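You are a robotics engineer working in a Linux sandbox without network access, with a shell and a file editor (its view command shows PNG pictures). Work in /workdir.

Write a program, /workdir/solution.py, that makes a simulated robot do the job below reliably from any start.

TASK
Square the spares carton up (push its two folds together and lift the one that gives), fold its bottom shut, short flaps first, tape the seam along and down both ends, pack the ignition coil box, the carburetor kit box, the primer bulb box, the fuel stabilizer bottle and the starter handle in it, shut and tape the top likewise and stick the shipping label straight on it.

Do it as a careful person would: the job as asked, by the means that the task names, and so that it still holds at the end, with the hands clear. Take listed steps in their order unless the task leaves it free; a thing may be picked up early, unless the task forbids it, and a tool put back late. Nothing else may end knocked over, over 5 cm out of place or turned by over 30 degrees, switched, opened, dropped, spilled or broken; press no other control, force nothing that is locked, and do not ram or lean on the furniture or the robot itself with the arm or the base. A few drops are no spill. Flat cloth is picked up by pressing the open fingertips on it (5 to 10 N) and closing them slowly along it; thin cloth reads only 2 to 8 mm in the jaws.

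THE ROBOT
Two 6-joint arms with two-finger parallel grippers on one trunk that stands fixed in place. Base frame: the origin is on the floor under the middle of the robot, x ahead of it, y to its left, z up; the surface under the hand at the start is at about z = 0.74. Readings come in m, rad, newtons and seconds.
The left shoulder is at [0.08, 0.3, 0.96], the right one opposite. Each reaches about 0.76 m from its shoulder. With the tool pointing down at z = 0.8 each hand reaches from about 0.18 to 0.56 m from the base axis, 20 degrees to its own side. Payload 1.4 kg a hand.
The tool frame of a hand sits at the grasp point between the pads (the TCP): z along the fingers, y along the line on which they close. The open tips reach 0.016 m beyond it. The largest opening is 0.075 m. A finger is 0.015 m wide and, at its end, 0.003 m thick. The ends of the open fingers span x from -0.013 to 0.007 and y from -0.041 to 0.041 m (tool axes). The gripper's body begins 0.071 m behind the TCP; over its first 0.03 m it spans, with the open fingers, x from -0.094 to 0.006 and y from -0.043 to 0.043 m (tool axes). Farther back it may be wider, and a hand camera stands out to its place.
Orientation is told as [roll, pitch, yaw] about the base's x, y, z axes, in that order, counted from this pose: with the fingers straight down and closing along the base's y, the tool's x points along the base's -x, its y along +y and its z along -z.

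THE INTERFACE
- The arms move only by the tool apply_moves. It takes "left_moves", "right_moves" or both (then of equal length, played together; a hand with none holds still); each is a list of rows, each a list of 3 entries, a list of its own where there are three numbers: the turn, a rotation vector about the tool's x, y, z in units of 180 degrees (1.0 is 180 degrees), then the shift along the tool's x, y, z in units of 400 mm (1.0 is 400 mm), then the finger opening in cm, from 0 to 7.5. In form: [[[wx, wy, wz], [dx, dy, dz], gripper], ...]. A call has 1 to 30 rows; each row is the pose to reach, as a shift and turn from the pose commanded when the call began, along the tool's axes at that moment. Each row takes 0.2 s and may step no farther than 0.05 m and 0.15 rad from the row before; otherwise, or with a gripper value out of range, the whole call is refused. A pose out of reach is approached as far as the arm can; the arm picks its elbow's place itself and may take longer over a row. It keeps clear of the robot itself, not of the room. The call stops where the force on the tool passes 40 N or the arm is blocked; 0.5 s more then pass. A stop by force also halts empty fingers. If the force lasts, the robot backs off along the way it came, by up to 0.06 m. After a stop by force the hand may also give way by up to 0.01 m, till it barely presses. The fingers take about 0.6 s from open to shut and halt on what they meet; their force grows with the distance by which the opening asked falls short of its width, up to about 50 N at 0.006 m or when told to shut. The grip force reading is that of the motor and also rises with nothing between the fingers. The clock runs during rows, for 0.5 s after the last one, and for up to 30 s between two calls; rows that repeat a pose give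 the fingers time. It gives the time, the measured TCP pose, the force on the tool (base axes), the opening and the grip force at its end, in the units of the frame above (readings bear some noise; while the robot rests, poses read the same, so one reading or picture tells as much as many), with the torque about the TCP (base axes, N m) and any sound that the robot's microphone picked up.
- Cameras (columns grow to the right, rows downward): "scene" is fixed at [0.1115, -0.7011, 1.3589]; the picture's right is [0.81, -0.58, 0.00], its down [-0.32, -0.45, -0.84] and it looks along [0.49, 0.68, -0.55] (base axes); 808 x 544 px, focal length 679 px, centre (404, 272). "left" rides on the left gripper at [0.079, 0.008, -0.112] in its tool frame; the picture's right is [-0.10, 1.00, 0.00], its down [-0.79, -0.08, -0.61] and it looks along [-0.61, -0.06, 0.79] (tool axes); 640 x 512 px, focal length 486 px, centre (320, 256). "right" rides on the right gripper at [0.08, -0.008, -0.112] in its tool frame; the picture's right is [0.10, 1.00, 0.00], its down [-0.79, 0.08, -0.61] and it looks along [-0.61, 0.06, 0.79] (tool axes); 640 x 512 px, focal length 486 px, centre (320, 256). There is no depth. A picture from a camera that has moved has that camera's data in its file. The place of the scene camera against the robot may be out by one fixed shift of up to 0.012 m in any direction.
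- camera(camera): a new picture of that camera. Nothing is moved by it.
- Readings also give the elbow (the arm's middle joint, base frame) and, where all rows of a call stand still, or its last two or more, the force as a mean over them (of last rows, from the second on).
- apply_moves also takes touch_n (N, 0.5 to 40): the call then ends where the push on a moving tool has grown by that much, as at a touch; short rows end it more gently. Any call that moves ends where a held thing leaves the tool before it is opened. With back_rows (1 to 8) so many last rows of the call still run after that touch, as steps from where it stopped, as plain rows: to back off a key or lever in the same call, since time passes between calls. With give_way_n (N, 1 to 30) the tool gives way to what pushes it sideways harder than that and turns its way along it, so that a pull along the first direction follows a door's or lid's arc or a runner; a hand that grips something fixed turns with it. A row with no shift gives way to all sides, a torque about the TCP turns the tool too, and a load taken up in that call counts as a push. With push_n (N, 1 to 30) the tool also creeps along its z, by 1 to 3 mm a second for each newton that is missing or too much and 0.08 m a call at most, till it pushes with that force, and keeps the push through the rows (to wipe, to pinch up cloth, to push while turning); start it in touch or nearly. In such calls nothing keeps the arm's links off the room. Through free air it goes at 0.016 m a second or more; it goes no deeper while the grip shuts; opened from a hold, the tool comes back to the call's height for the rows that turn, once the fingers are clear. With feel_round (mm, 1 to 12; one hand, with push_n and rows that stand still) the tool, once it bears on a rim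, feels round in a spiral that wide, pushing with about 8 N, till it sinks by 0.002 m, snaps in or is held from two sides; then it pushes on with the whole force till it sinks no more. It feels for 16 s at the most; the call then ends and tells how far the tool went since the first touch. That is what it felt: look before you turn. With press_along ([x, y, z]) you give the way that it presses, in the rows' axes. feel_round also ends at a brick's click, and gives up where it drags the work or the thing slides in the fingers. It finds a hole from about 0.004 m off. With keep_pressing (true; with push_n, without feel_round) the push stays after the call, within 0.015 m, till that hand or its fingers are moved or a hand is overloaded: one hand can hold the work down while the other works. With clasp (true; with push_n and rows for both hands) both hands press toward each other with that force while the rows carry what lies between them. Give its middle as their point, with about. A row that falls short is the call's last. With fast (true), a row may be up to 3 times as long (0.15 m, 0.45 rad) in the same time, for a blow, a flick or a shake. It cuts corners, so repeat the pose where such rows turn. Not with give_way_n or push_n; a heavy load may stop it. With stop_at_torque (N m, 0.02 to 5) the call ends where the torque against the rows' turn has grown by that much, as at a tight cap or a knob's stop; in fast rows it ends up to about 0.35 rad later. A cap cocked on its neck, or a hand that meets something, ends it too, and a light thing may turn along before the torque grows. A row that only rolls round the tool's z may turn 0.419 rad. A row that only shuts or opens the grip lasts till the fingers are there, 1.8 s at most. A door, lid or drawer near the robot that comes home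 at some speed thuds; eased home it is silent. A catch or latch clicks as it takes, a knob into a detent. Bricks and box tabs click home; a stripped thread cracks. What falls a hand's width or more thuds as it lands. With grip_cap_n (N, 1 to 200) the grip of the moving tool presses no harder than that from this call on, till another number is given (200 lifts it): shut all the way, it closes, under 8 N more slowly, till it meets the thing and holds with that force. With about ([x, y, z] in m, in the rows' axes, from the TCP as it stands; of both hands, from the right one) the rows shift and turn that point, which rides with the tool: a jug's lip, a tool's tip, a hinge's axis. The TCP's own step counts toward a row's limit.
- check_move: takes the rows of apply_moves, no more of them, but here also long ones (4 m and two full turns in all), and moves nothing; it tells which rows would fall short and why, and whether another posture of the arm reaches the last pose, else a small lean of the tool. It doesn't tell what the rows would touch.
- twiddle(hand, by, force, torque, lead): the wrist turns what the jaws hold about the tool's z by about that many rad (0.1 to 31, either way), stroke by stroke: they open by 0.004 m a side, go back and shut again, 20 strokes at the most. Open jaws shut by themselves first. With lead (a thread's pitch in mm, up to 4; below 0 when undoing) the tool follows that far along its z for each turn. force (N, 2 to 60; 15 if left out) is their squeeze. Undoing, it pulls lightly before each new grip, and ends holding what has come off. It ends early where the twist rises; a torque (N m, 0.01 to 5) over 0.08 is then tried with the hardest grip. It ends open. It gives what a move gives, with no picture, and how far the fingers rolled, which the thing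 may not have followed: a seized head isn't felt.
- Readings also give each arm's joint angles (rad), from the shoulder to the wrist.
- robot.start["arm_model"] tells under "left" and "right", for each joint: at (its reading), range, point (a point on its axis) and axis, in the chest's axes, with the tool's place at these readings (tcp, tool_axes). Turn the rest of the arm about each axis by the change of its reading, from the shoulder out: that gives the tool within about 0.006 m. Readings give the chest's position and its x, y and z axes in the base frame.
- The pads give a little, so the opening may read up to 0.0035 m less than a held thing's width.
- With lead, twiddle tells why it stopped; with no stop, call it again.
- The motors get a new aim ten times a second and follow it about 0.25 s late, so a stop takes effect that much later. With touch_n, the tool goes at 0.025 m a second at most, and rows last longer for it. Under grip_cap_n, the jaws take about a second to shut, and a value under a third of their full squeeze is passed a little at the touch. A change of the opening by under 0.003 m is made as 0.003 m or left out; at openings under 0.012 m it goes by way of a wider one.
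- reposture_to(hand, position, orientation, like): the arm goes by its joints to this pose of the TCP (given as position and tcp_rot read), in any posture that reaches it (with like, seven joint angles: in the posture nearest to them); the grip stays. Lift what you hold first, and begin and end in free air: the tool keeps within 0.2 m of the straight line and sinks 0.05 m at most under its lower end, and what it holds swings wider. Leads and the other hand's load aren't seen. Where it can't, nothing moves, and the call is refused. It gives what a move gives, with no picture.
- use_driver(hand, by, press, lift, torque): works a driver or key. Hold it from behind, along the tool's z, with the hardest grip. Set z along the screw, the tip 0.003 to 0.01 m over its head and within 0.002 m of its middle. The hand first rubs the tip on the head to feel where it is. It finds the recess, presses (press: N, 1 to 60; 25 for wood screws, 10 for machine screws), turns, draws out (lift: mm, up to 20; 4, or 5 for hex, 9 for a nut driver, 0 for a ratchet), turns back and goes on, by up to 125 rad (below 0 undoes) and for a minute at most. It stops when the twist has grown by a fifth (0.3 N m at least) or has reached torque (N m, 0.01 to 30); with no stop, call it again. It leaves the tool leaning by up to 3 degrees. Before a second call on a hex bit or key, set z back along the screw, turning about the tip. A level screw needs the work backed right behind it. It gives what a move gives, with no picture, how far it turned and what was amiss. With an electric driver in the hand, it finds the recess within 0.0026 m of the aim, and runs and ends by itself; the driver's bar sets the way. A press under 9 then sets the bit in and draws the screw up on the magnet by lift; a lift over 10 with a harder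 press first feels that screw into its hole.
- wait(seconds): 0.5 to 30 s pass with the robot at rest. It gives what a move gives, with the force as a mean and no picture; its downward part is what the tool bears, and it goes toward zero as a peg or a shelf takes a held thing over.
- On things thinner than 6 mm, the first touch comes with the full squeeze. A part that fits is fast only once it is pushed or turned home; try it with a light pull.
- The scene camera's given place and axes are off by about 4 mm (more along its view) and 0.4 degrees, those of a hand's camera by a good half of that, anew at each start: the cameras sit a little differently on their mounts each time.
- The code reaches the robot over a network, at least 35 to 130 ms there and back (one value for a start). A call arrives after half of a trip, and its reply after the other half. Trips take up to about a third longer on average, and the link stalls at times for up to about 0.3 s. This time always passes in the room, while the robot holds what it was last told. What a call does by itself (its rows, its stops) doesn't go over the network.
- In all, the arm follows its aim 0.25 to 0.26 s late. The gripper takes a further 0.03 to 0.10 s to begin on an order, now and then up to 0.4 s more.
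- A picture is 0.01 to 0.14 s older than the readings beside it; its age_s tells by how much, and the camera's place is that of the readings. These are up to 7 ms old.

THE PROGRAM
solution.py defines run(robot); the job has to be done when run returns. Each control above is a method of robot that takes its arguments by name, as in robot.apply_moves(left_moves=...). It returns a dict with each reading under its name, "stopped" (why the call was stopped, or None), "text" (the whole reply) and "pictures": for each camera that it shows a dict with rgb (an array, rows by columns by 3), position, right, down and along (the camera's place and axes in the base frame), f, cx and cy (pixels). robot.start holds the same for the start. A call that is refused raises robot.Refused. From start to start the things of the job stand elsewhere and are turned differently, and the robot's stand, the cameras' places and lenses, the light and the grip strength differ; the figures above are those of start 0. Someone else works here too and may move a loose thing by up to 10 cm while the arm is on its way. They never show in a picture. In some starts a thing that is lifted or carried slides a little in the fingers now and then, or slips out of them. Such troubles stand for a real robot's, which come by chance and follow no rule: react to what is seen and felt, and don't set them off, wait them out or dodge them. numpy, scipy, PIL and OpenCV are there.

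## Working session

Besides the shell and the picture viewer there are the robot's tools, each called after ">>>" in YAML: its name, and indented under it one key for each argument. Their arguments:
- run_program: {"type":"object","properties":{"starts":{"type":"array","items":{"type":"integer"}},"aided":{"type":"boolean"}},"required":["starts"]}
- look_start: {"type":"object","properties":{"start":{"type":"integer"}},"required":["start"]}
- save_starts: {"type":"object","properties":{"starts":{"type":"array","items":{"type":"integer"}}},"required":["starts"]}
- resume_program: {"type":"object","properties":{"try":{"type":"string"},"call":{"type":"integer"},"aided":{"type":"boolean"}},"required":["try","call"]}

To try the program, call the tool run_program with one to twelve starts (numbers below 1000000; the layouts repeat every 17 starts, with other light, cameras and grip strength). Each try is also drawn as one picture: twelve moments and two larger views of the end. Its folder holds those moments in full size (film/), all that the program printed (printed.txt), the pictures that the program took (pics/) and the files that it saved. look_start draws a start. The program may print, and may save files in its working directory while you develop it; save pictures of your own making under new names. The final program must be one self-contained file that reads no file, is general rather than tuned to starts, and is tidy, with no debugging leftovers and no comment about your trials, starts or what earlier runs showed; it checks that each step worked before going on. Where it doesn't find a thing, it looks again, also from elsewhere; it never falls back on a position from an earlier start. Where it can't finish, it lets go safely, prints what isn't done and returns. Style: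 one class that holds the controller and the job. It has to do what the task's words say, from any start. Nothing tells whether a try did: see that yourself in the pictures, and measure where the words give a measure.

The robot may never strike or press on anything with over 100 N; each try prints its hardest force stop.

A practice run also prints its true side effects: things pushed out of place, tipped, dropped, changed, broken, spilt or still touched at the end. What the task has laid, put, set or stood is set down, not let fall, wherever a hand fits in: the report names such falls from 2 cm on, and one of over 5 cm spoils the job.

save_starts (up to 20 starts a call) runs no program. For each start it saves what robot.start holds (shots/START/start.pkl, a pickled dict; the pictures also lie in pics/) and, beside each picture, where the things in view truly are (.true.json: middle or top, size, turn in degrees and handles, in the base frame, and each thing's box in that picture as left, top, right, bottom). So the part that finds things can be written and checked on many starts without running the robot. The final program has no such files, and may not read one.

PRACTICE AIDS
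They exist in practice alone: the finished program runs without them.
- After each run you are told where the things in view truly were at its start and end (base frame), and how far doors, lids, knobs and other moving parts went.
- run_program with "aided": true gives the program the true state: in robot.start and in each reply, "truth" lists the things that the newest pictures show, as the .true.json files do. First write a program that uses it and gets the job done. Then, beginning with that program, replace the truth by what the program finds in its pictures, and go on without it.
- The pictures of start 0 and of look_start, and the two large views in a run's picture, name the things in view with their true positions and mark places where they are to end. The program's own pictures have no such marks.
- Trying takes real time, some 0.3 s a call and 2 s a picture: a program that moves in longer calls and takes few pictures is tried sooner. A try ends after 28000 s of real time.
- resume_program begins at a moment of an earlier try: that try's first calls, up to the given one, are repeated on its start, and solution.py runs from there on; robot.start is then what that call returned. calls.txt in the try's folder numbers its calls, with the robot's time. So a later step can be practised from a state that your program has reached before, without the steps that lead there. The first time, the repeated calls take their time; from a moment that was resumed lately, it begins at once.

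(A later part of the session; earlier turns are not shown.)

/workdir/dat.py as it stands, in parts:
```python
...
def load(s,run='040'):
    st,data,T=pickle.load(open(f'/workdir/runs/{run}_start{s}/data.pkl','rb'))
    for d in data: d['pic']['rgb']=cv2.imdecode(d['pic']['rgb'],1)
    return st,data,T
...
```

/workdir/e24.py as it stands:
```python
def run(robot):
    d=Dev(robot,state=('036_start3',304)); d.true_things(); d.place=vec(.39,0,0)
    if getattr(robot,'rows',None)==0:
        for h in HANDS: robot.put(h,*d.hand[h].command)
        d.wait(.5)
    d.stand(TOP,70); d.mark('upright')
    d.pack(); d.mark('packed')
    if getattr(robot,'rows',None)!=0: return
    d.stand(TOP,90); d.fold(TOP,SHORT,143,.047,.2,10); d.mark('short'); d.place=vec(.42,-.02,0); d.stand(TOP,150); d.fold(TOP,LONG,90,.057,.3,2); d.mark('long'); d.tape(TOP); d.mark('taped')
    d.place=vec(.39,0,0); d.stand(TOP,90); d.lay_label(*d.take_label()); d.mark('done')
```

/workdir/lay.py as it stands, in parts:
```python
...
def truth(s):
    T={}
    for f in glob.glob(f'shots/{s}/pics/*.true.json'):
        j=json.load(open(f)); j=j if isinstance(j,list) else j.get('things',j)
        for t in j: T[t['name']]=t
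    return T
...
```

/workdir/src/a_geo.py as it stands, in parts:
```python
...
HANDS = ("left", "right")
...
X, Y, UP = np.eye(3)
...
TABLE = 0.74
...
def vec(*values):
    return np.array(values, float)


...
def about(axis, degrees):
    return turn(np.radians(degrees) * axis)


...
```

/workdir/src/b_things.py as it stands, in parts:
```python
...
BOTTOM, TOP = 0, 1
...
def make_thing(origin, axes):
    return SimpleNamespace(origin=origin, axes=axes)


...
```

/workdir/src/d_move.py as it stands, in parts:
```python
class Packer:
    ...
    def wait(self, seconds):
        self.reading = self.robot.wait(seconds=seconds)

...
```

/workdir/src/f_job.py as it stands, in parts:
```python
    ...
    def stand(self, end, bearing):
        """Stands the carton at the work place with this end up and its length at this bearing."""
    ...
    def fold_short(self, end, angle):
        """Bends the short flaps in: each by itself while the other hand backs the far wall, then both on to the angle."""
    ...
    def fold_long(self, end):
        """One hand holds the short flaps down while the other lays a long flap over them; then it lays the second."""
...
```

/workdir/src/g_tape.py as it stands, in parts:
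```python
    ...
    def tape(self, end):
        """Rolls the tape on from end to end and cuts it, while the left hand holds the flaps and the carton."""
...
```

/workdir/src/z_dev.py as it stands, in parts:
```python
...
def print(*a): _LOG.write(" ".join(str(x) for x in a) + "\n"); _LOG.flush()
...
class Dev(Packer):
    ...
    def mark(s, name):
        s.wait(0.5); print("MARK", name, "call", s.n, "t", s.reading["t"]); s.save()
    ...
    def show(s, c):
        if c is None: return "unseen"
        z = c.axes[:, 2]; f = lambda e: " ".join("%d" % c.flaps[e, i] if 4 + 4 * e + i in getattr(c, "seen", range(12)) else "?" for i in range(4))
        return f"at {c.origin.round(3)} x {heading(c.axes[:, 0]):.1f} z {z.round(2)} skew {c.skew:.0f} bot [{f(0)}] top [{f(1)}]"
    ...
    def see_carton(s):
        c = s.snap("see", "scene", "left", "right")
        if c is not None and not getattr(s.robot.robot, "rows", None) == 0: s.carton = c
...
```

```bash
cd /workdir && cat src/g_tape.py src/h_pack.py
```

```text
    # ------------------------------------------------------------ taping

    def gun_grip(self, gun):
        return gun.origin + gun.axes @ GUN_GRIP, gun.axes @ GUN_GRIP_TURN

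    def take_gun(self):
        hand, (p, R) = self.hand["right"], self.gun_grip(self.things["tape gun"])
        self.travel("right", p + 0.07 * UP, R, 5.0)
        self.move({"right": [(p + 0.02 * UP,), (p,)]}, speed=0.06, hold=1)
        self.settle("right")
        self.nudge("right", grip=0, hold=4)
        self.gun_home = self.things.pop("tape gun")
        hand.weight, hand.middle = GUN_WEIGHT, (GUN_MIDDLE - GUN_GRIP) @ GUN_GRIP_TURN
        hand.contact, hand.held = (ROLLER - GUN_GRIP) @ GUN_GRIP_TURN, gun_balls()
        self.nudge("right", 0.01 * UP, speed=0.03)
        if not self.nudge("right", 0.09 * UP, speed=0.08):
            raise RuntimeError("the gun slipped")

    def let_go(self, h, grip):
        hand = self.hand[h]
        hand.weight, hand.contact, hand.held = 0.0, TIP, np.zeros((0, 4))
        self.nudge(h, grip=grip, push=ZERO, hold=2)

    def put_gun(self):
        p, R = self.gun_grip(self.gun_home)
        self.travel("right", p + 0.06 * UP, R)
        self.settle("right", within=0.003)
        self.move({"right": [(p + 0.004 * UP,)]}, speed=0.05)
        self.hand["right"].weight = 0.0
        self.move({"right": [(p,)]}, speed=0.03, hold=1)
        self.let_go("right", 5.0)
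        self.nudge("right", 0.08 * UP)
        self.things["tape gun"] = self.gun_home

    def seam(self, toward=150):
        """The middle of the carton's upper face, and the direction along it."""
        along = level(heading(self.carton.axes[:, 0]))
        return self.carton.origin + (HEIGHT + CARD) / 2 * UP, along * np.sign(along @ level(toward))

    def hold_flaps(self, end, force=15.0):
        """The left hand's open fingers lay both long flaps down, near the end at which the tape will arrive."""
        top, along = self.seam()
        R = frame(-along * sin(38) - UP * cos(38), along)
        way = [(touching(top + 0.068 * along + (0.056 * cos(a) + gap) * UP, UP, R), R, min(7.5, 200 * (0.076 - 0.056 * sin(a))),
                -UP * push) for a, gap, push in [(35, 0.035, 0), (35, 0.005, 0)] + [(a, 0, (a - 40) / 5) for a in range(45, 91, 9)]]
        self.travel("left", *way[0][:3])
        self.move({"left": way[1:] + [(None, None, None, -force * UP)]}, speed=0.04, hold=2)
        flaps = self.carton.flaps.copy()
        flaps[end] = 90
        self.carton = altered(self.carton, flaps=flaps)

    def tape_way(self, legs=0.055):
        """The roller's way up one end, along the seam and down the other: runs from the middle, places, normals."""
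        top, along = self.seam()
        half, chamfer, way = LENGTH / 2 + CARD, 0.006, []
        for s in (-1, 1):
            corner, part = top + s * (half - chamfer) * along - chamfer * UP, []
            for a in (0, 30, 60, 90):
                normal = UP * cos(a) + s * along * sin(a)
                part.append((s * (half - chamfer + 0.02 * np.radians(a)), corner + (chamfer + ROLLER_RADIUS) * normal, normal))
            part.append((part[-1][0] + s * (legs - chamfer), part[-1][1] - (legs - chamfer) * UP, normal))
            way += part[::s]
        runs, places, normals = (np.array(part) for part in zip(*way))
        fine = np.arange(runs[0], runs[-1], 0.001)
        places, normals = (np.stack([np.interp(fine, runs, part) for part in v.T], 1) for v in (places, normals))
        return fine, places, unit(normals)

    def tape(self, end):
        """Rolls the tape on from end to end and cuts it, while the left hand holds the flaps and the carton."""
        self.take_gun()
        self.hold_flaps(end)
        self.trace("held")
        (top, along), (runs, places, normals) = self.seam(), self.tape_way()
        across, shift = np.cross(UP, along), np.zeros(3)
        leans = np.interp(runs, [-0.14, -0.1, -0.02, 0.1, 0.135], [5, 0, -5, -45, -52])
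        forces = np.interp(np.abs(runs), [0.085, 0.097, 0.135, 0.148], [5.5, 3, 3, 5.5])

        def at(k, gap=0.0, force=1.0, drag=0.0, lean=None):
            p, R = gun_pose(places[k] + shift + gap * normals[k], along, leans[k] if lean is None else lean)
            return p, R, 0, drag * np.cross(across, normals[k]) - force * forces[k] * normals[k]

        def backed(way, **options):
            down = self.hand["left"].push[2] * UP
            return self.move({"right": way, "left": [(None, None, None, down - 0.7 * w[3] * vec(1, 1, 0)) for w in way]}, **options)

        def roll(goal):
            for _ in range(25):
                off = self.point("right") - places - shift
                k = np.argmin(norm(off - np.outer(off @ across, across)))
                pull = self.felt("right") @ np.cross(across, normals[k])
                print(f"   #{self.n} run {runs[k]:.3f} n {off[k] @ normals[k] * 1e3:.1f} side {(off[k] + shift) @ across * 1e3:.1f} Fn {-self.felt('right') @ normals[k]:.1f} drag {pull:.1f} w {self.reading['right_width']}")
                if runs[k] > goal - 0.004:
                    return
                shift[:] -= 0.3 * across * ((off[k] + shift) @ across)
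                if forces[k] > 5:
                    shift[:] += 0.7 * normals[k] * np.clip(off[k] @ normals[k], -0.005, 0.005)
                ahead = min(k + (12 if 0.07 < abs(runs[k] + 0.005) < 0.155 else 24), np.searchsorted(runs, goal), len(runs) - 1)
                backed([at(j, drag=np.clip(pull, 0, 8)) for j in np.linspace(k, ahead, 4).astype(int)[1:]], speed=0.05)
            raise RuntimeError("the tape gun doesn't roll on")

        self.travel("right", *at(0, 0.025)[:3])
        self.settle("right", within=0.002)
        backed([at(0, 0.008, 0), at(0)], speed=0.03, hold=3)
        shift += along * np.clip((self.point("right") - places[0]) @ along, -0.015, 0.015)
        self.trace("touch")
        roll(-0.02)
        self.trace("half")
        self.hold_aside([self.balls("right", self.solve("right", *at(k)[:2])[0]) for k in np.searchsorted(runs, [-0.02, 0.03, 0.08, 0.12, 0.17])])
        roll(runs[-1])
        for lean in range(-45, -24, 5):
            backed([at(-1, lean=lean)], speed=0.05)
            if "snap" in self.reading["text"]:
                break
        else:
            raise RuntimeError("the tape wasn't cut")
        backed([at(-1, 0, 0, lean=lean), at(-1, 0.03, 0, lean=lean)], speed=0.04)
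        self.move({"left": [(None, None, None, ZERO), (self.aim("left")[0] + 0.03 * UP,)]}, speed=0.06)
        self.put_gun()

    def hold_aside(self, gun_ways):
        """The left hand leaves the seam, which the tape holds by now, and presses on the carton beside it."""
        (top, along), (p, R) = self.seam(), self.aim("left")
        side, boxes = np.cross(along, UP), self.obstacles("carton")
        self.move({"left": [(p, R, None, ZERO), (p + 0.012 * UP,), (p + 0.012 * UP + 0.04 * side - 0.04 * R[:, 2],)]}, speed=0.06)
        spots = touching(top + 0.055 * side - 0.03 * along, UP, self.turns)
        k, _ = self.best("left", [(spots + rise * UP, self.turns, boxes, panels(self.carton), other)
                                  for rise, other in [(0.03, gun_ways[0])] + [(0, other) for other in gun_ways]],
                         0.5 * (1 + self.turns[:, 2, 2]))
        if k is None:
            raise RuntimeError("the left hand can't hold the carton beside the seam")
        self.travel("left", spots[k] + 0.03 * UP, self.turns[k], 0)
        self.move({"left": [(spots[k],), (None, None, None, -12 * UP)]}, speed=0.05)

    # ------------------------------------------------------------ packing

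    def plan_packing(self, name):
        """How the left hand grips a spare (in the spare's axes), the spare's pose in the carton, and the plan's worth."""
        thing, (size, spot) = self.things[name], SPARES[name]
        floor = make_thing(self.carton.origin - (HEIGHT / 2 - 1.5 * CARD) * UP, about(UP, heading(self.seam(90)[1])))
        grid = list(product((0, 180), (0, 180), range(0, 36, 5), np.arange(0, size[0] / 2 - 0.012, 0.005), (0, 6, 12)))
        grips, goals = [], []
        for way, end, tilt, ahead, lean in grid:
            R = about(UP, way) @ about(Y, -tilt) @ np.diag([1.0, -1.0, -1.0])
            grips.append((level(way) * ahead + max(0.005, size[2] - 0.02) * UP - R @ TIP, R))
            goals.append((floor.origin + floor.axes @ (spot + size[1] / 2 * sin(lean) * UP),
                          floor.axes @ about(X, lean * np.sign(spot[1])) @ about(UP, end - way)))
        (g, G), (o, A) = ([np.array(part) for part in zip(*poses)] for poses in (grips, goals))
        boxes, table = self.obstacles(name)[1:], FURNITURE[:1]
        take, put = (thing.origin + g @ thing.axes.T, thing.axes @ G), (o + np.einsum("nij,nj->ni", A, g), A @ G)
        stages = [(p + rise * UP, R, boxes, table) for (p, R), rises in ((put, (0, 0.05, 0.1, 0.2)), (take, (0, 0.07))) for rise in rises]
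        costs = np.array([8 * ahead + lean / 100 + tilt / 300 for _, _, tilt, ahead, lean in grid])
        k, worth = self.best("left", stages, costs, 100 * size[1] + 0.4)
        print("   packing plan", name, None if k is None else grid[k], worth)
        return (None, None, worth) if k is None else ((g[k], G[k]), make_thing(o[k], A[k]), worth)

    def take_spare(self, name, grip):
        hand, thing, size = self.hand["left"], self.things[name], SPARES[name][0]
        p, R = thing.origin + thing.axes @ grip[0], thing.axes @ grip[1]
        self.travel("left", p + 0.06 * UP, R, min(7.5, 100 * size[1] + 2))
        self.move({"left": [(p + 0.015 * UP,)]}, speed=0.08)
        self.settle("left", within=0.002)
        self.move({"left": [(p,)]}, speed=0.04)
        self.nudge("left", grip=0, hold=5, grip_cap_n=SPARE_SQUEEZE)
        self.rep("left")
        del self.things[name]
        hand.grip, hand.held, hand.weight, hand.middle = 0, spare_balls(name, *grip), 1.0, (size[2] / 2 * UP - grip[0]) @ grip[1]
        return self.nudge("left", 0.05 * UP, speed=0.06)

    def put_spare(self, name, grip, goal, rise):
        p, R = goal.origin + goal.axes @ grip[0], goal.axes @ grip[1]
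        self.travel("left", p + rise * UP, R)
        self.settle("left", within=0.002)
        self.trace("over", "left")
        self.move({"left": [(p + 0.02 * UP,)]}, speed=0.08)
        self.settle("left", within=0.002)
        self.move({"left": [(p, R, None, -1.5 * UP)]}, speed=0.03, hold=1)
        self.rep("left")
        self.let_go("left", 100 * SPARES[name][0][1] + 0.7)
        self.move({"left": [(p + 0.03 * UP,)]}, speed=0.05)
        self.move({"left": [(p + rise * UP,)]})
        self.things[name] = make_thing(goal.origin, about(UP, heading(goal.axes[:, 0])))

    def pack(self):
        self.park("right")
        for name in SPARES:
            grip, goal, _ = self.plan_packing(name)
            self.take_spare(name, grip)
            self.put_spare(name, grip, goal, self.carton.origin[2] + HEIGHT / 2 + FLAP + 0.025 - goal.origin[2])
            self.trace("packed", "left")
            self.see_carton()

    # ------------------------------------------------------------ the label

    def take_label(self):
        feeder = self.things["label feeder"]
        inward = feeder.axes[:, 1]
        grid = list(product((28, 35, 42), (1, -1)))
        R = np.array([frame(inward * cos(tilt) - UP * sin(tilt), flip * np.cross(UP, inward)) for tilt, flip in grid])
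        p = feeder.origin + feeder.axes @ LABEL_END + PINCH * inward - R @ TIP
        away = 0.09 * (0.6 * UP - 0.8 * inward)
        k, _ = self.best("right", [(p + shift, R, self.obstacles()) for shift in (ZERO, -0.035 * inward, away)],
                         np.array([tilt / 30 for tilt, _ in grid]), 3.0)
        if k is None:
            raise RuntimeError("the label is out of reach")
        self.travel("right", p[k] - 0.035 * inward, R[k], 3.0)
        self.settle("right")
        self.move({"right": [(p[k],)]}, speed=0.04)
        self.nudge("right", grip=0, hold=4)
        self.nudge("right", away, speed=0.05)
        self.nudge("right", 0.05 * UP)
        return grid[k]

    def lay_label(self, tilt, flip):
        """Lands the label's free end, lowers it taut, and lets go while the left hand holds it down."""
        top, along = self.seam(90)
        R, free = frame(along * cos(tilt) - UP * sin(tilt), flip * np.cross(UP, along)), LABEL[1] - PINCH
        self.hand["right"].held = np.array([[x, -flip * 0.25 * z, z, 0.015] for x in (-0.025, 0.025) for z in (0.04, 0.07, 0.1)])

        def at(angle, rise=0.0):
            return top + LABEL[1] / 2 * along + 0.99 * free * (UP * sin(angle) - along * cos(angle)) + rise * UP - R @ TIP, R

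        self.park("left")
        self.travel("right", *at(tilt + 14, 0.03))
        self.settle("right")
        self.move({"right": [at(angle) for angle in np.linspace(tilt + 14, 5, 6)]}, speed=0.04)
        self.hand["right"].held = np.zeros((0, 4))
        spots, boxes = touching(top, UP, self.turns), self.obstacles("carton")
        k, _ = self.best("left", [(spots + x * along + z * UP, self.turns, boxes, panels(self.carton), other)
                                  for x, z, other in ((0.035, 0, self.balls("right")), (0.035, 0.03, self.balls("right")), (-0.05, 0, None))],
                         1 + self.turns[:, :, 2] @ unit(UP + 0.5 * along))
        self.travel("left", spots[k] + 0.035 * along + 0.03 * UP, self.turns[k], 0)
        self.move({"left": [(spots[k] + 0.035 * along,), (None, None, None, -6 * UP)]}, speed=0.05)
        self.nudge("right", grip=1.0, hold=2)
        self.nudge("right", -0.04 * along, speed=0.04)
        self.nudge("right", 0.05 * (UP - along))
        self.park("right")
        way = [(None, None, None, ZERO), (self.aim("left")[0] + 0.008 * UP,)]
        for i, x in enumerate(np.linspace(0.047, -0.047, 6)):
            for y in (-0.025, 0, 0.025)[::1 - 2 * (i % 2)]:
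                p = spots[k] + x * along + y * np.cross(UP, along)
                way += [(p + 0.008 * UP,), (p, None, None, -2.4 * UP), (p, None, None, -4.8 * UP), (p,), (p, None, None, -2.4 * UP), (p + 0.008 * UP, None, None, ZERO)]
        self.move({"left": way}, speed=0.14)
        self.nudge("left", 0.04 * UP)
```

```bash
cd /workdir && cat src/z_dev.py e25.py e26.py fk.py b2.sh m.sh; cat fake.py; cat tmp/dbg1.py
```

```text
import pickle, os, time as _time
np.set_printoptions(precision=4, suppress=True, linewidth=220)
_LOG = open("log.txt", "w") if os.getcwd() != "/workdir" else __import__("sys").stdout
def print(*a): _LOG.write(" ".join(str(x) for x in a) + "\n"); _LOG.flush()
WN = ["front", "right", "back", "left"]
class Spy:
    def __init__(s, robot, dev): s.robot, s.dev, s.start, s.Refused = robot, dev, robot.start, robot.Refused
    def __getattr__(s, name):
        def call(**kw):
            r = getattr(s.robot, name)(**kw); s.dev.n += 1; s.dev.upd(r)
            if r.get("stopped") or "out of reach" in r.get("text", ""): print("  STOP", s.dev.n, [l for l in r["text"].split("\n") if not l.startswith(("t:", "left_", "right_", "chest", "right joints", "left joints"))])
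            elif name != "camera":
                x = [l for l in r["text"].split("\n") if not l.startswith(("t:", "left_", "right_", "chest", "right joints", "left joints", "stops so far"))]
                if any(x): print("  TEXT", s.dev.n, x)
            return r
        return call
class Dev(Packer):
    def __init__(s, robot, state=None, cal=None):
        s.n = 0; s.k = 0; s.T = {}; s.upd(robot.start)
        start = robot.start
        if "arm_model" not in start: start["arm_model"] = pickle.load(open("/workdir/shots/3/start.pkl", "rb"))["arm_model"]
        super().__init__(Spy(robot, s))
        if state:
            f = open(f"/workdir/runs/{state[0]}/states.pkl", "rb"); got = None
            try:
                while True:
                    n, b = pickle.load(f)
                    if n <= state[1]: got = b
            except EOFError: pass
            s.__dict__.update(pickle.loads(got)); s.n = state[1]
        if cal:
            c = pickle.load(open(f"/workdir/v/cal{cal}.pkl", "rb"))
            for h in HANDS: s.arm[h].error = np.r_[c[h][:6], c[h][12:], c[h][6:12]]; s.resync(h)
    def upd(s, r):
        if r.get("truth"): s.seen = {t["name"]: t for t in r["truth"]}; s.T.update(s.seen)
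    def mark(s, name):
        s.wait(0.5); print("MARK", name, "call", s.n, "t", s.reading["t"]); s.save()
    def save(s):
        import io
        s.__dict__.setdefault("_states", {})[s.n] = pickle.dumps({k: v for k, v in s.__dict__.items() if k not in ("robot", "reading", "turns", "_states") and not k.startswith("_")})
        with open("states.pkl", "ab") as f: pickle.dump((s.n, s._states.pop(s.n)), f)
    def play(s, rows, **kw):
        s.save(); ok = super().play(rows, **kw); s.save(); return ok
    def true_carton(s, T=None):
        T = s.seen if T is None else T
        c = altered(s.carton) if s.carton else make_carton(ZERO, np.eye(3)); c.flaps = c.flaps.copy(); names = {"spares carton": 0}
        for i, w in enumerate(WN):
            if i: names[f"spares carton {w} wall"] = i
            for e, en in enumerate(("bottom", "top")):
                n = f"spares carton {w} {en} flap"; names[n] = 4 + 4 * e + i
                if n in T: c.flaps[e, i] = T[n]["now"]
            if i and f"spares carton {w} wall" in T: a = T[f"spares carton {w} wall"]["now"]; c.skew = 180 - a if i == 2 else a
        c0 = altered(c, origin=ZERO, axes=np.eye(3)); P = panels(c0); A, B = [], []
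        for n, k in names.items():
            if n in T:
                A.append(P[k][0]); B.append(T[n]["centre"])
                if k >= 4: A.append(flap_frame(c0, k // 4 - 1, k % 4, 0)[0]); B.append(T[n]["pivot"])
        if len(A) < 4: return None
        A, B = np.array(A), np.array(B); R = Rotation.align_vectors(B - B.mean(0), A - A.mean(0))[0].as_matrix()
        c.axes, c.origin = R, B.mean(0) - R @ A.mean(0); c.seen = [k for n, k in names.items() if n in T]
        return c
    def show(s, c):
        if c is None: return "unseen"
        z = c.axes[:, 2]; f = lambda e: " ".join("%d" % c.flaps[e, i] if 4 + 4 * e + i in getattr(c, "seen", range(12)) else "?" for i in range(4))
        return f"at {c.origin.round(3)} x {heading(c.axes[:, 0]):.1f} z {z.round(2)} skew {c.skew:.0f} bot [{f(0)}] top [{f(1)}]"
    def rep(s, *hands):
        for h in hands or HANDS:
            (p, R), (a, Ra) = s.pose(h), s.aim(h)
            print(f"  #{s.n} t={s.reading['t']} {h[0]} pt", s.point(h).round(3), "e", (1e3 * (s.point(h) - a - Ra @ s.hand[h].contact)).round(1), "deg", np.degrees(rotvec_of(R @ Ra.T)).round(1), "F", s.reading[h + "_ft_force"], "w", s.reading[h + "_width"], s.reading[h + "_grasp_force"], "cmd", (1e3 * (s.commanded(h)[0] - s.hand[h].command[0])).round(0), np.degrees(rotvec_of(s.commanded(h)[1] @ s.hand[h].command[1].T)).round(1))
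    def snap(s, name, *cams):
        s.k += 1; T = {}
        for c in cams or ("scene",):
            p = s.robot.camera(camera=c)["pictures"][c]; T.update(s.seen)
            cv2.imwrite(f"s{s.k:02d}_{name}_{c}.jpg", np.ascontiguousarray(p["rgb"][:, :, ::-1]), [1, 93])
        c = s.true_carton(T); print("==", name, f"#{s.n}", s.show(c)); return c
    def true_things(s):
        s.things = {}
        for n, t in s.T.items():
            n = n.replace("red ", "")
            if n in SHAPES: s.things[n] = make_thing(vec(*t["centre"][:2], TABLE if n not in SPARES else t["foot_top_z"][0]), about(UP, t["yaw"]))
        s.things.setdefault("leaflet", make_thing(vec(.72, 0, TABLE), about(UP, -90)))
    def trace(s, name, *cams):
        s.snap(name, "scene", *cams); s.rep()
        if name == "packed": print("   ", [(n[:6], t["centre"], t["yaw"], t["tilt"]) for n, t in s.seen.items() if n in SPARES])
    def see_carton(s):
        c = s.snap("see", "scene", "left", "right")
        if c is not None and not getattr(s.robot.robot, "rows", None) == 0: s.carton = c
    def look_at(d, h, target, az, el, dist, grip=None):
        eye = target + dist * (level(az) * cos(el) + UP * sin(el)); look = unit(target - eye); s = SIDE[h]
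        C = frame(vec(-.61, -.06 * s, .79), vec(-.1 * s, 1, 0)) @ about(X, -12)
        R = np.array([frame(look, about(look, a) @ np.cross(look, UP + .01 * X)) @ C.T for a in range(0, 360, 10)]); P = eye - R @ vec(.079, .008 * s, -.112)
        k, w = d.best(h, [(P, R, d.obstacles(), (), d.balls(OTHER[h]))], np.zeros(len(R)))
        if k is None: print("no view", h, az, el); return False
        d.travel(h, P[k], R[k], grip); return True
def run(robot):
    d=Dev(robot,cal=3); d.true_things(); d.place=vec(.39,0,0); fake=getattr(robot,'rows',None)==0
    t=d.T['spares carton']; A=about(UP,t['yaw'])@np.array([[1.,0,0],[0,0,1],[0,-1,0]])
    d.carton=make_carton(vec(*t['centre'][:2],TABLE+CARD+WIDTH/2),A,2.)
    print(d.show(d.carton),'|',d.show(d.true_carton()),d.square_worth(d.carton))
    for rise in ((.0045,15),(.007,18),(.002,20)):
        d.square(*rise); d.see_carton()
        if d.carton.skew>70: break
    assert fake or d.carton.skew>70; d.carton.skew=88 if fake else d.carton.skew; d.mark('square')
    d.stand(BOTTOM,90); d.mark('up')
    d.fold(BOTTOM,SHORT,120,.047,10); d.see_carton(); d.mark('short')
    d.stand(BOTTOM,140); d.mark('turned')
    for a in (128,135,141,147):
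        ok=d.fold(BOTTOM,LONG,90,.057,2); d.see_carton(); print('LONG',ok)
        if ok: break
        d.stand(BOTTOM,90); d.fold(BOTTOM,SHORT,a,.047,10); d.see_carton(); d.stand(BOTTOM,140)
def run(robot):
    d=Dev(robot,cal=3); d.true_things(); fake=getattr(robot,'rows',None)==0
    t=d.T['spares carton']; A=about(UP,t['yaw'])@np.array([[1.,0,0],[0,0,1],[0,-1,0]])
    d.carton=make_carton(vec(*t['centre'][:2],TABLE+CARD+WIDTH/2),A,2.)
    for lean,rise in ((66,.007),(66,.0045),(66,.0095),(66,.002)):
        c=d.carton; along=level(heading(c.axes[:,0])); across=np.cross(UP,along); foot=(c.origin+c.axes[:,1]*WIDTH/2)*vec(1,1,0)+TABLE*UP
        R={h:frame(SIDE[h]*along*cos(l)-UP*sin(l),-across) for h,l in (('left',60),('right',lean))}
        tip={'left':foot-.108*along,'right':foot+.258*along+.0013*UP}; off={h:np.zeros(3) for h in HANDS}
        def at(h,gap=0,up=0,F=0,dn=0): return tip[h]+off[h]-SIDE[h]*gap*along+up*UP-R[h]@TIP,R[h],0,SIDE[h]*F*along-dn*UP
        def rep(n,look=False):
            s=''
            if look:
                robot_=d.robot.camera(camera='scene'); s='skew %.1f tilt %s'%(d.true_carton().skew,d.T['spares carton'].get('tilt'))
            print(n,*[f"{h[0]} {(1e3*np.array([along,across,UP])@(d.point(h)-tip[h])).round(1)} F {(np.array([along,across,UP])@d.reading[h+'_ft_force']).round(1)}" for h in HANDS],s)
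        print('TRIAL',lean,rise)
        d.reach({h:[at(h,.015,.03)] for h in HANDS}); d.move({h:[at(h,.012,.006)] for h in HANDS},speed=.06); d.settle(*HANDS); rep('free')
        d.move({h:[at(h,.012,-.001,0,1.5)] for h in HANDS},speed=.02,hold=1); rep('touch1.5')
        d.move({h:[at(h,.012,0,0,4)] for h in HANDS},speed=.02,hold=1); rep('touch4')
        d.move({'left':[at('left',0,0,2,3)],'right':[at('right',.006,rise)]},speed=.03,hold=1); d.settle('right',within=.0008); rep('up')
        d.move({'left':[at('left',0,0,4,3)],'right':[at('right',-.014,rise)]},speed=.02,hold=1); rep('contact')
        for h in HANDS: off[h]+=along*((d.point(h)-tip[h])@along)
        for F,up in ((8,0),(12,0),(12,.004),(12,.008),(16,.008),(20,.008),(24,.008),(28,.008)):
            if not d.move({'left':[at('left',0,0,F,3)],'right':[at('right',0,rise+up,F)]},speed=.02,hold=1): break
            rep(f'F{F} up{up}',True)
            e=d.point('right')-tip['right']-(rise+up)*UP; off['right']-=.35*(e-along*(e@along))
            if (d.point('right')-d.point('left'))@along<.345 and not fake or d.true_carton().skew>6: break
        d.move({'left':[at('left',0,0,6,3)],'right':[at('right',0,rise,6)]},speed=.03); d.move({h:[at(h,0,rise),at(h,.02,.01)] for h in HANDS},speed=.04)
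        d.see_carton(); d.carton.skew=2
"""python fk.py START : runs solution.py on the kinematic stand-in"""
import sys,runpy,time,os,fake,lay
os.chdir('/workdir'); st=int(sys.argv[1]); T=list(lay.truth(st).values()); os.makedirs('tmp/f',exist_ok=True); os.chdir('tmp/f')
G=runpy.run_path('/workdir/solution.py'); t=time.time()
try: G['run'](fake.Fake(G,st,truth=T))
finally: print(open('log.txt').read()[-int(sys.argv[2]) if len(sys.argv)>2 else -6000:]); print('cpu',round(time.time()-t,1))
#!/bin/bash
cat src/[a-y]_*.py src/z_dev.py "$@" > solution.py; python3 -m py_compile solution.py
#!/bin/bash
d=$(ls -d runs/* | sort | tail -1); python3 -c "import cv2,numpy;cv2.imwrite('v/a.png',numpy.zeros((8,8,3),'u1'))"; python3 mont.py v/a.png $1 $2 $d/${3:-s}*${4}.jpg 2>/dev/null; echo $d
"""kinematic stand-in for the robot, to check plans offline"""
import pickle,sys,numpy as np
class Fake:
    class Refused(Exception): pass
    def __init__(s,G,start=3,q=None,truth=None):
        s.G=G; s.start=pickle.load(open(f'/workdir/shots/{start}/start.pkl','rb')); s.r=dict(s.start); s.truth=truth
        s.arm={h:G['make_arm'](s.start['arm_model'][h],np.array(s.start['chest position']),np.array(s.start['chest axes'])) for h in G['HANDS']}
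        s.cmd={h:(np.array(s.r[h+'_position']),G['Rotation'].from_euler('xyz',s.r[h+'_tcp_rot']).as_matrix()@G['DOWN']) for h in s.arm}
        for h,c in (q or {}).items(): s.put(h,*c)
        s.start=dict(s.r,truth=truth); s.rows=0
    def put(s,h,p,R):
        G=s.G; s.cmd[h]=(p,R); q,m=G['inverse'](s.arm[h],p,R)
        s.r[h+'_position']=p; s.r[h+'_tcp_rot']=G['Rotation'].from_matrix(R@G['DOWN']).as_euler('xyz'); s.r[h+'_joint angles']=np.insert(q[0],2,0)
    def apply_moves(s,**kw):
        G=s.G
        for h in s.arm:
            if h+'_moves' in kw:
                rows=kw[h+'_moves']; assert len(rows)<=30; p0,R0=s.cmd[h]; n=len(rows)
                for w,d,g in rows:
                    p,R=p0+R0@np.array(d)*.4,R0@G['turn'](np.array(w)*np.pi)
                    assert np.linalg.norm(p-s.cmd[h][0])<.05 and np.linalg.norm(G['rotvec_of'](R.T@s.cmd[h][1]))<.15
                    s.put(h,p,R)
        return s.wait(.2*n+.5)
    def wait(s,seconds): s.r['t']=round(s.r['t']+seconds,1); return dict(s.r,stopped=None,text='',truth=s.truth)
    def camera(s,camera): return dict(pictures={camera:s.start['pictures'][camera]},truth=s.truth)
def run(robot):
    d=Dev(robot,state=('036_start3',304)); d.true_things()
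    for h in HANDS: robot.put(h,*d.hand[h].command)
    d.carton=None; d.wait(.5); d.park('right'); d.park('left')
    class Done(Exception): pass
    def stop(w): raise Done
    d.reach=stop
    def t(f,*a):
        try: f(*a)
        except (Done,RuntimeError) as e: print('  ',f.__name__,e)
    for place,hd in (((.39,0),90),((.39,0),115),((.40,-.01),140),((.42,-.02),150)):
      print(place,hd)
      up=make_carton(vec(*place,0),about(UP,hd),flaps=np.array([[90.]*4,[0]*4])); dn=make_carton(vec(*place,0),about(UP,hd)@about(X,180))
      d.carton=standing(dn)
      if hd<130: t(d.fold_short,BOTTOM,150)
      d.carton.flaps[0,[1,3]]=88; t(d.fold_long,BOTTOM)
      d.carton=standing(up)
      if hd<130: t(d.splay); d.carton.flaps[1,[1,3]]=-45; t(d.fold_short,TOP,127)
      d.carton.flaps[1,[1,3]]=75; t(d.fold_long,TOP)
```

```bash
cd /workdir && cat > e27.py <<'E'
def run(robot):
    d=Dev(robot,state=('044_start3',42)); fake=getattr(robot,'rows',None)==0
    if fake:
        for h in HANDS: robot.put(h,*d.hand[h].command)
        d.wait(.5)
    d.place=vec(.39,0,0); print(d.show(d.carton))
    d.stand(BOTTOM,115); d.mark('up')
    d.fold_short(BOTTOM,150); d.see_carton(); d.mark('short')
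    d.fold_long(BOTTOM); d.see_carton(); d.mark('long')
    d.place=vec(.42,-.02,0); d.stand(BOTTOM,150); d.mark('turned')
    d.tape(BOTTOM); d.see_carton(); d.mark('taped')
E
./b2.sh e27.py && python3 fk.py 3 5000 2>&1 | grep -v "  #\|sweep" | cut -c1-150
```

```text
at [ 0.388 -0.003  0.864] x -90.5 z [-0. -0. -1.] skew 90 bot [1 0 0 0] top [0 0 ? 0]
   carry plan 0 115 1.23
== see #51 at [0.357 0.123 0.819] x -76.5 z [0.97 0.23 0.  ] skew 2 bot [0 0 0 0] top [? ? 0 ?]
MARK up call 52 t 9.7
   plans [[np.float64(0.53), np.float64(0.41)], [np.float64(0.48), np.float64(0.43)], [np.float64(0.65), np.float64(0.51)]]
== start #57 at [0.357 0.123 0.819] x -76.5 z [0.97 0.23 0.  ] skew 2 bot [0 0 0 0] top [? ? 0 ?]
== bent #70 at [0.357 0.123 0.819] x -76.5 z [0.97 0.23 0.  ] skew 2 bot [0 0 0 0] top [? ? 0 ?]
== see #75 at [0.357 0.123 0.819] x -76.5 z [0.97 0.23 0.  ] skew 2 bot [0 0 0 0] top [? ? 0 ?]
MARK short call 76 t 43.3
   straddle left 0 (26, 0.028) 1.0797726507896837
   straddle left 2 False -inf
   straddle right 0 (26, 0.028) 1.0807030978898002
   straddle right 2 False -inf
   plans [[np.float64(1.08), np.float64(1.04), np.float64(0.92)], [np.float64(1.08), np.float64(0.24), np.float64(0.81)]]
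== above #82 at [0.357 0.123 0.819] x -76.5 z [0.97 0.23 0.  ] skew 2 bot [0 0 0 0] top [? ? 0 ?]
== straddled #85 at [0.357 0.123 0.819] x -76.5 z [0.97 0.23 0.  ] skew 2 bot [0 0 0 0] top [? ? 0 ?]
== first #90 at [0.357 0.123 0.819] x -76.5 z [0.97 0.23 0.  ] skew 2 bot [0 0 0 0] top [? ? 0 ?]
== bent #97 at [0.357 0.123 0.819] x -76.5 z [0.97 0.23 0.  ] skew 2 bot [0 0 0 0] top [? ? 0 ?]
== see #102 at [0.357 0.123 0.819] x -76.5 z [0.97 0.23 0.  ] skew 2 bot [0 0 0 0] top [? ? 0 ?]
MARK long call 103 t 77.8
   carry plan 0 150 1.2375927501326065
== see #111 at [0.357 0.123 0.819] x -76.5 z [0.97 0.23 0.  ] skew 2 bot [0 0 0 0] top [? ? 0 ?]
MARK turned call 112 t 93.6

cpu 9.9
Traceback (most recent call last):
  File "/workdir/fk.py", line 5, in <module>
    try: G['run'](fake.Fake(G,st,truth=T))
         ~~~~~~~~^^^^^^^^^^^^^^^^^^^^^^^^^
  File "/workdir/solution.py", line 1294, in run
    d.tape(BOTTOM); d.see_carton(); d.mark('taped')
    ~~~~~~^^^^^^^^
  File "/workdir/solution.py", line 1014, in tape
    self.take_gun()
    ~~~~~~~~~~~~~^^
  File "/workdir/solution.py", line 951, in take_gun
    hand, (p, R) = self.hand["right"], self.gun_grip(self.things["tape gun"])
                                                     ~~~~~~~~~~~^^^^^^^^^^^^
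KeyError: 'tape gun'
```

```bash
cd /workdir && cat lay.py | head -40; python3 -c "
import lay
for n,t in lay.truth(3).items():
    if 'carton' not in n: print(n,{k:v for k,v in t.items() if k in('centre','yaw','size','foot_top_z','tilt')})
"; grep -n "gun" e24.py e18.py e14b.py | head; ls runs/044_start3 | head -30
```

```text
import json,glob,cv2,numpy as np
def truth(s):
    T={}
    for f in glob.glob(f'shots/{s}/pics/*.true.json'):
        j=json.load(open(f)); j=j if isinstance(j,list) else j.get('things',j)
        for t in j: T[t['name']]=t
    return T
if __name__=='__main__':
  ims=[]
  for s in range(17):
    T=truth(s); im=np.full((300,400,3),255,'u1'); f=lambda p:(int(200-p[1]*300),int(280-p[0]*300))
    def rect(c,sz,yaw,col,off=(0,0)):
        a=np.radians(yaw); R=np.array([[np.cos(a),-np.sin(a)],[np.sin(a),np.cos(a)]])
        P=[f(np.array(c[:2])+R@(np.array([x*sz[0]/2,y*sz[1]/2])+off)) for x,y in((1,1),(1,-1),(-1,-1),(-1,1))]; cv2.polylines(im,[np.array(P)],True,col,1,cv2.LINE_AA)
    rect((.05,0),(.22,.86),0,(150,150,150))
    for y in(.3,-.3): cv2.circle(im,f((.06,y)),int(.53*300),(220,220,220))
    cv2.circle(im,f((.41,-.02)),int(.13*300),(200,200,255))
    for n,t in T.items():
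        if n=='spares carton': rect(t['centre'],(.36,.247),t['yaw'],(0,120,200),(.075,0)); rect(t['centre'],(.21,.096),t['yaw'],(0,120,200))
        elif 'carton' in n or 'size' not in t: continue
        elif 'gun' in n: rect(t['centre'],(.31,.12),t['yaw'],(0,0,255))
        else: rect(t['centre'],t['size'],t['yaw'],{'i':(255,0,0),'c':(0,160,0),'p':(0,140,255),'f':(0,0,200)}.get(n[0],(0,0,0)))
    c=json.load(open(glob.glob(f'shots/{s}/pics/*scene.json')[0]))
    cv2.putText(im,f"{s} cam {np.round(c['position'],2)}",(3,14),0,.45,(0,0,0)); ims.append(im)
  ims+=[ims[0]*0]*3; cv2.imwrite('v/a.png',np.vstack([np.hstack(ims[i:i+5]) for i in range(0,20,5)]))
ignition coil box {'centre': [0.568, 0.298, 0.758], 'size': [0.085, 0.052, 0.036], 'yaw': -24.0, 'tilt': 0, 'foot_top_z': [0.74, 0.776]}
carburetor kit box {'centre': [0.275, 0.443, 0.752], 'size': [0.075, 0.048, 0.024], 'yaw': 23.0, 'tilt': 0, 'foot_top_z': [0.74, 0.764]}
primer bulb box {'centre': [0.443, 0.494, 0.756], 'size': [0.05, 0.04, 0.032], 'yaw': -74.0, 'tilt': 0, 'foot_top_z': [0.74, 0.772]}
fuel stabilizer bottle {'centre': [0.397, 0.355, 0.753], 'size': [0.088, 0.044, 0.026], 'yaw': -61.0, 'tilt': 0, 'foot_top_z': [0.74, 0.766]}
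starter handle {'centre': [0.289, 0.322, 0.75], 'size': [0.078, 0.044, 0.02], 'yaw': -93.0, 'tilt': 0, 'foot_top_z': [0.74, 0.76]}
shipping label {'centre': [0.549, -0.338, 0.815], 'size': [0.076, 0.114, 0.0], 'yaw': -63.0, 'tilt': 0, 'foot_top_z': [0.814, 0.816]}
e18.py:9:def put_gun(d):
e18.py:10:    hand=d.hand['right']; o,G=d.gun; p,R=o+G@GUN_GRIP,G@GUN_GRIP_TURN
e18.py:13:    hand.held=np.zeros((0,4)); hand.contact=TIP; d.move({'right':[(p+.08*UP,)]}); d.things['gun']=moved(GUN_BOXES,o,G)
e18.py:31:    put_gun(d); d.carton=d.snap('back','scene','right'); d.mark('taped')
e14b.py:6:    return (*gun_pose(c+gap*n,t,lean_at(r) if lean is None else lean),0,-F*n+drag*tang),c,n,tang
calls.txt
film
film.png
log.txt
pics
printed.txt
s01_over_scene.jpg
s02_see_left.jpg
s02_see_right.jpg
s02_see_scene.jpg
s03_see_left.jpg
s03_see_right.jpg
s03_see_scene.jpg
s04_see_left.jpg
s04_see_right.jpg
s04_see_scene.jpg
s05_start_scene.jpg
s06_bent_scene.jpg
s07_see_left.jpg
s07_see_right.jpg
s07_see_scene.jpg
s08_see_left.jpg
s08_see_right.jpg
s08_see_scene.jpg
s09_start_scene.jpg
s10_see_left.jpg
s10_see_right.jpg
s10_see_scene.jpg
s11_see_left.jpg
s11_see_right.jpg
```

```bash
cd /workdir && head -9 e18.py | cut -c1-250; grep -h -i "gun\|feeder\|leaflet" runs/040_start*/log.txt | head -3; python3 - <<'E'
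import pickle,glob
for r in ('036_start3','033_start3','037_start3'):
    f=open(f'/workdir/runs/{r}/states.pkl','rb'); got=None
    try:
        while True: n,b=pickle.load(f); got=b
    except EOFError: pass
    s=pickle.loads(got); print(r,[ (k,v['centre'],v.get('yaw')) for k,v in s['T'].items() if 'carton' not in k and 'box' not in k])
E
```

```text
def look_at(d,h,target,az,el,dist):
    """dev: bring hand cam to look at target from (az,el,dist), any roll"""
    eye=target+dist*(level(az)*cos(el)+UP*sin(el)); look=unit(target-eye); s=SIDE[h]
    C=frame(vec(-.61,-.06*s,.79),vec(-.1*s,1,0))@about(X,-12)
    R=np.array([frame(look,about(look,a)@np.cross(look,UP+.01*X))@C.T for a in range(0,360,10)]); P=eye-R@vec(.079,.008*s,-.112)
    k,w=d.best(h,[(P,R,d.obstacles(),(),d.balls(OTHER[h]))],np.zeros(len(R)))
    if k is None: print('no view',h,az,el); return False
    d.travel(h,P[k],R[k]); return True
def put_gun(d):
at [0.35  0.035 0.819] x 2.1 z [-0.04  1.    0.  ] skew 2 bot [0 0 0 0] top [0 ? 0 0] ['spares carton', 'ignition coil box', 'spares carton inside', 'carburetor kit box', 'primer bulb box', 'fuel stabilizer bottle', 'starter handle', 'shipping label', 'spares carton left wall', 'spares carton left bottom flap', 'spares carton front bottom flap', 'spares carton left top flap', 'spares carton front top flap', 'spares carton back wall', 'spares carton back bottom flap', 'spares carton back top flap', 'red tape gun', 'label feeder', 'spares carton right bottom flap']
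right red tape gun 0.89 [ 0.3  0.4  1.8  1.3  2.2 -0.7] 134.2
at [0.492 0.053 0.819] x -87.5 z [1.   0.04 0.  ] skew 2 bot [0 0 0 0] top [0 0 0 0] ['spares carton', 'ignition coil box', 'spares carton inside', 'carburetor kit box', 'primer bulb box', 'fuel stabilizer bottle', 'starter handle', 'shipping label', 'spares carton back bottom flap', 'spares carton front bottom flap', 'spares carton left bottom flap', 'spares carton right bottom flap', 'spares carton back wall', 'spares carton left wall', 'spares carton back top flap', 'red tape gun', 'label feeder', 'spares carton left top flap', 'spares carton front top flap', 'leaflet', 'spares carton right wall', 'spares carton right top flap']
036_start3 [('fuel stabilizer bottle', [0.397, 0.355, 0.753], -61.0), ('starter handle', [0.289, 0.322, 0.75], -93.0), ('shipping label', [0.549, -0.338, 0.815], -63.0), ('red tape gun', [0.408, -0.354, 0.769], 90.0), ('leaflet', [0.759, 0.044, 0.873], -93.0), ('label feeder', [0.572, -0.326, 0.777], -63.0)]
033_start3 [('fuel stabilizer bottle', [0.397, 0.355, 0.753], -61.0), ('starter handle', [0.289, 0.322, 0.75], -93.0), ('shipping label', [0.549, -0.338, 0.815], -63.0), ('red tape gun', [0.409, -0.348, 0.769], 90.0), ('leaflet', [0.759, 0.044, 0.873], -93.0), ('label feeder', [0.572, -0.326, 0.777], -63.0)]
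037_start3 [('fuel stabilizer bottle', [0.397, 0.355, 0.753], -61.0), ('starter handle', [0.289, 0.322, 0.75], -93.0), ('shipping label', [0.46, -0.385, 0.853], -64.0), ('red tape gun', [0.408, -0.354, 0.769], 90.0), ('leaflet', [0.759, 0.044, 0.873], -93.0), ('label feeder', [0.572, -0.326, 0.777], -63.0)]
```

```bash
cd /workdir && cat >> src/z_dev.py <<'E'
def resume3(robot, run, call):
    d=Dev(robot,state=(run,call)); d._fake=getattr(robot,'rows',None)==0
    if d._fake:
        for h in HANDS: robot.put(h,*d.hand[h].command)
        d.wait(.5)
    for n,(x,y,a) in {'tape gun':(.409,-.348,90),'label feeder':(.572,-.326,-63),'leaflet':(.759,.044,-93)}.items():
        if n!='tape gun' or not len(d.hand['right'].held): d.things[n]=make_thing(vec(x,y,TABLE),about(UP,a))
    print(d.show(d.carton)); return d
E
cat > e27.py <<'E'
def run(robot):
    d=resume3(robot,'044_start3',42)
    d.place=vec(.39,0,0)
    d.stand(BOTTOM,115); d.mark('up')
    d.fold_short(BOTTOM,150); d.see_carton(); d.mark('short')
    d.fold_long(BOTTOM); d.see_carton(); d.mark('long')
    d.place=vec(.42,-.02,0); d.stand(BOTTOM,150); d.mark('turned')
    d.tape(BOTTOM); d.see_carton(); d.mark('taped')
E
./b2.sh e27.py && python3 fk.py 3 3000 2>&1 | grep -v "sweep" | tail -22| cut -c1-150
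```

```text
   #150 run 0.168 n -51.3 side -0.5 Fn -4.2 drag -2.1 w 0.0751
   #151 run 0.168 n -51.1 side -0.5 Fn -4.2 drag -2.1 w 0.0751
   #152 run 0.167 n -51.0 side -0.6 Fn -4.3 drag -2.1 w 0.0751
   #153 run 0.167 n -50.8 side -0.6 Fn -4.3 drag -2.1 w 0.0751
   #154 run 0.167 n -50.7 side -0.6 Fn -4.3 drag -2.2 w 0.0751
   #155 run 0.070 n -50.5 side -0.6 Fn -2.2 drag 4.3 w 0.0751
   #156 run 0.178 n 6.6 side 3.2 Fn -2.1 drag -1.0 w 0.0751

cpu 10.5
Traceback (most recent call last):
  File "/workdir/fk.py", line 5, in <module>
    try: G['run'](fake.Fake(G,st,truth=T))
         ~~~~~~~~^^^^^^^^^^^^^^^^^^^^^^^^^
  File "/workdir/solution.py", line 1299, in run
    d.tape(BOTTOM); d.see_carton(); d.mark('taped')
    ~~~~~~^^^^^^^^
  File "/workdir/solution.py", line 1053, in tape
    roll(runs[-1])
    ~~~~^^^^^^^^^^
  File "/workdir/solution.py", line 1043, in roll
    raise RuntimeError("the tape gun doesn't roll on")
RuntimeError: the tape gun doesn't roll on
```

>>> resume_program:
  try: "044_start3"
  call: 42
  aided: true

```text
start 3: the program crashed; ended at 140 s after 44 calls; force stops 0; side effects: spares carton left bottom is still touched; spares carton right bottom is still touched; picture: runs/045_start3/film.png
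truly, at the start (base frame, m): spares carton middle [0.357, 0.124, 0.742], turned -76.0 degrees; ignition coil box middle [0.568, 0.298, 0.758], turned -24.0 degrees; spares carton inside top [0.316, 0.114, 0.818], turned -76.0 degrees; carburetor kit box middle [0.275, 0.443, 0.752], turned 23.0 degrees; primer bulb box middle [0.443, 0.494, 0.756], turned -74.0 degrees; fuel stabilizer bottle middle [0.397, 0.355, 0.753], turned -61.0 degrees; starter handle middle [0.289, 0.322, 0.75], turned -93.0 degrees; shipping label middle [0.549, -0.338, 0.815], turned -63.0 degrees; spares carton back bottom flap middle [0.308, -0.042, 0.751], turned to 0.0 degrees (shut 90.0, open 0.0); spares carton right bottom flap middle [0.319, -0.071, 0.744], turned to -0.0 degrees (shut 90.0, open 0.0); spares carton front bottom flap middle [0.273, 0.103, 0.742], turned to 0.0 degrees (shut 90.0, open 0.0); spares carton back wall middle [0.392, -0.022, 0.751], turned to 178.0 degrees (shut 90.0, open 0.0); spares carton left bottom flap middle [0.27, 0.134, 0.748], turned to 0.0 degrees (shut 90.0, open 0.0); spares carton right wall middle [0.399, -0.052, 0.744], turned to 2.0 degrees (shut 90.0, open 0.0); spares carton left wall middle [0.35, 0.153, 0.748], turned to 2.0 degrees (shut 90.0, open 0.0); spares carton back top flap middle [0.476, -0.002, 0.751], turned to 0.0 degrees (shut 90.0, open 0.0)
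truly, at the end (base frame, m): spares carton middle [0.33, -0.025, 0.864], turned -61.0 degrees; ignition coil box middle [0.568, 0.298, 0.758], turned -24.0 degrees; carburetor kit box middle [0.275, 0.443, 0.752], turned 23.0 degrees; primer bulb box middle [0.443, 0.494, 0.756], turned -74.0 degrees; starter handle middle [0.289, 0.323, 0.75], turned -93.0 degrees; shipping label middle [0.549, -0.338, 0.815], turned -63.0 degrees; spares carton left bottom flap middle [0.357, 0.085, 0.876], turned to 148.1 degrees (shut 90.0, open 0.0); spares carton left wall middle [0.348, 0.103, 0.864], turned to 87.8 degrees (shut 90.0, open 0.0); spares carton right bottom flap middle [0.44, -0.065, 0.877], turned to 145.2 degrees (shut 90.0, open 0.0); spares carton right wall middle [0.45, -0.085, 0.864], turned to 87.8 degrees (shut 90.0, open 0.0); spares carton front bottom flap middle [0.33, -0.026, 0.95], turned to -1.5 degrees (shut 90.0, open 0.0); spares carton right top flap middle [0.45, -0.085, 0.782], turned to -0.0 degrees (shut 90.0, open 0.0); spares carton back wall middle [0.468, 0.043, 0.864], turned to 92.2 degrees (shut 90.0, open 0.0); spares carton front top flap middle [0.331, -0.025, 0.778], turned to 0.9 degrees (shut 90.0, open 0.0); spares carton back bottom flap middle [0.469, 0.044, 0.95], turned to -1.5 degrees (shut 90.0, open 0.0); spares carton back top flap middle [0.468, 0.043, 0.778], turned to 0.0 degrees (shut 90.0, open 0.0)
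truly, parts that move: spares carton back bottom flap turns from 90 (shut) to 0 (open) degrees: 0 at the start, -6.5 to 0 on the way, -1.5 at the end; spares carton right bottom flap turns from 90 (shut) to 0 (open) degrees: -0 at the start, -0 to 148.9 on the way, 145.2 at the end; spares carton front bottom flap turns from 90 (shut) to 0 (open) degrees: 0 at the start, -3.1 to 2.4 on the way, -1.5 at the end; spares carton back wall turns from 90 (shut) to 0 (open) degrees: 178 at the start, 45 to 178 on the way, 92.2 at the end; spares carton left bottom flap turns from 90 (shut) to 0 (open) degrees: 0 at the start, 0 to 149.4 on the way, 148.1 at the end; spares carton right wall turns from 90 (shut) to 0 (open) degrees: 2 at the start, 2 to 135 on the way, 87.8 at the end; spares carton left wall turns from 90 (shut) to 0 (open) degrees: 2 at the start, 2 to 135 on the way, 87.8 at the end; spares carton back top flap turns from 90 (shut) to 0 (open) degrees: 0 at the start, 0 to 0.4 on the way, 0 at the end
Traceback (most recent call last):
  File "solution.py", line 1297, in run
    d.fold_long(BOTTOM); d.see_carton(); d.mark('long')
    ~~~~~~~~~~~^^^^^^^^
  File "solution.py", line 926, in fold_long
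    self.reach({h: [(p + 0.045 * UP, R, 7.5)], first.hand: [first.at(None, 0.02)]})
    ~~~~~~~~~~^^^^^^^^^^^^^^^^^^^^^^^^^^^^^^^^^^^^^^^^^^^^^^^^^^^^^^^^^^^^^^^^^^^^^
  File "solution.py", line 622, in reach
    self.park(OTHER[first])
    ~~~~~~~~~^^^^^^^^^^^^^^
  File "solution.py", line 628, in park
    self.travel(h, COLUMN * vec(1, SIDE[h], 1) + 0.25 * level(out) + 1.05 * UP, about(UP, out) @ about(Y, -25) @ DOWN)
    ~~~~~~~~~~~^^^^^^^^^^^^^^^^^^^^^^^^^^^^^^^^^^^^^^^^^^^^^^^^^^^^^^^^^^^^^^^^^^^^^^^^^^^^^^^^^^^^^^^^^^^^^^^^^^^^^^^
  File "solution.py", line 614, in travel
    raise RuntimeError(f"the {h} hand found no free way")
RuntimeError: the right hand found no free way
```

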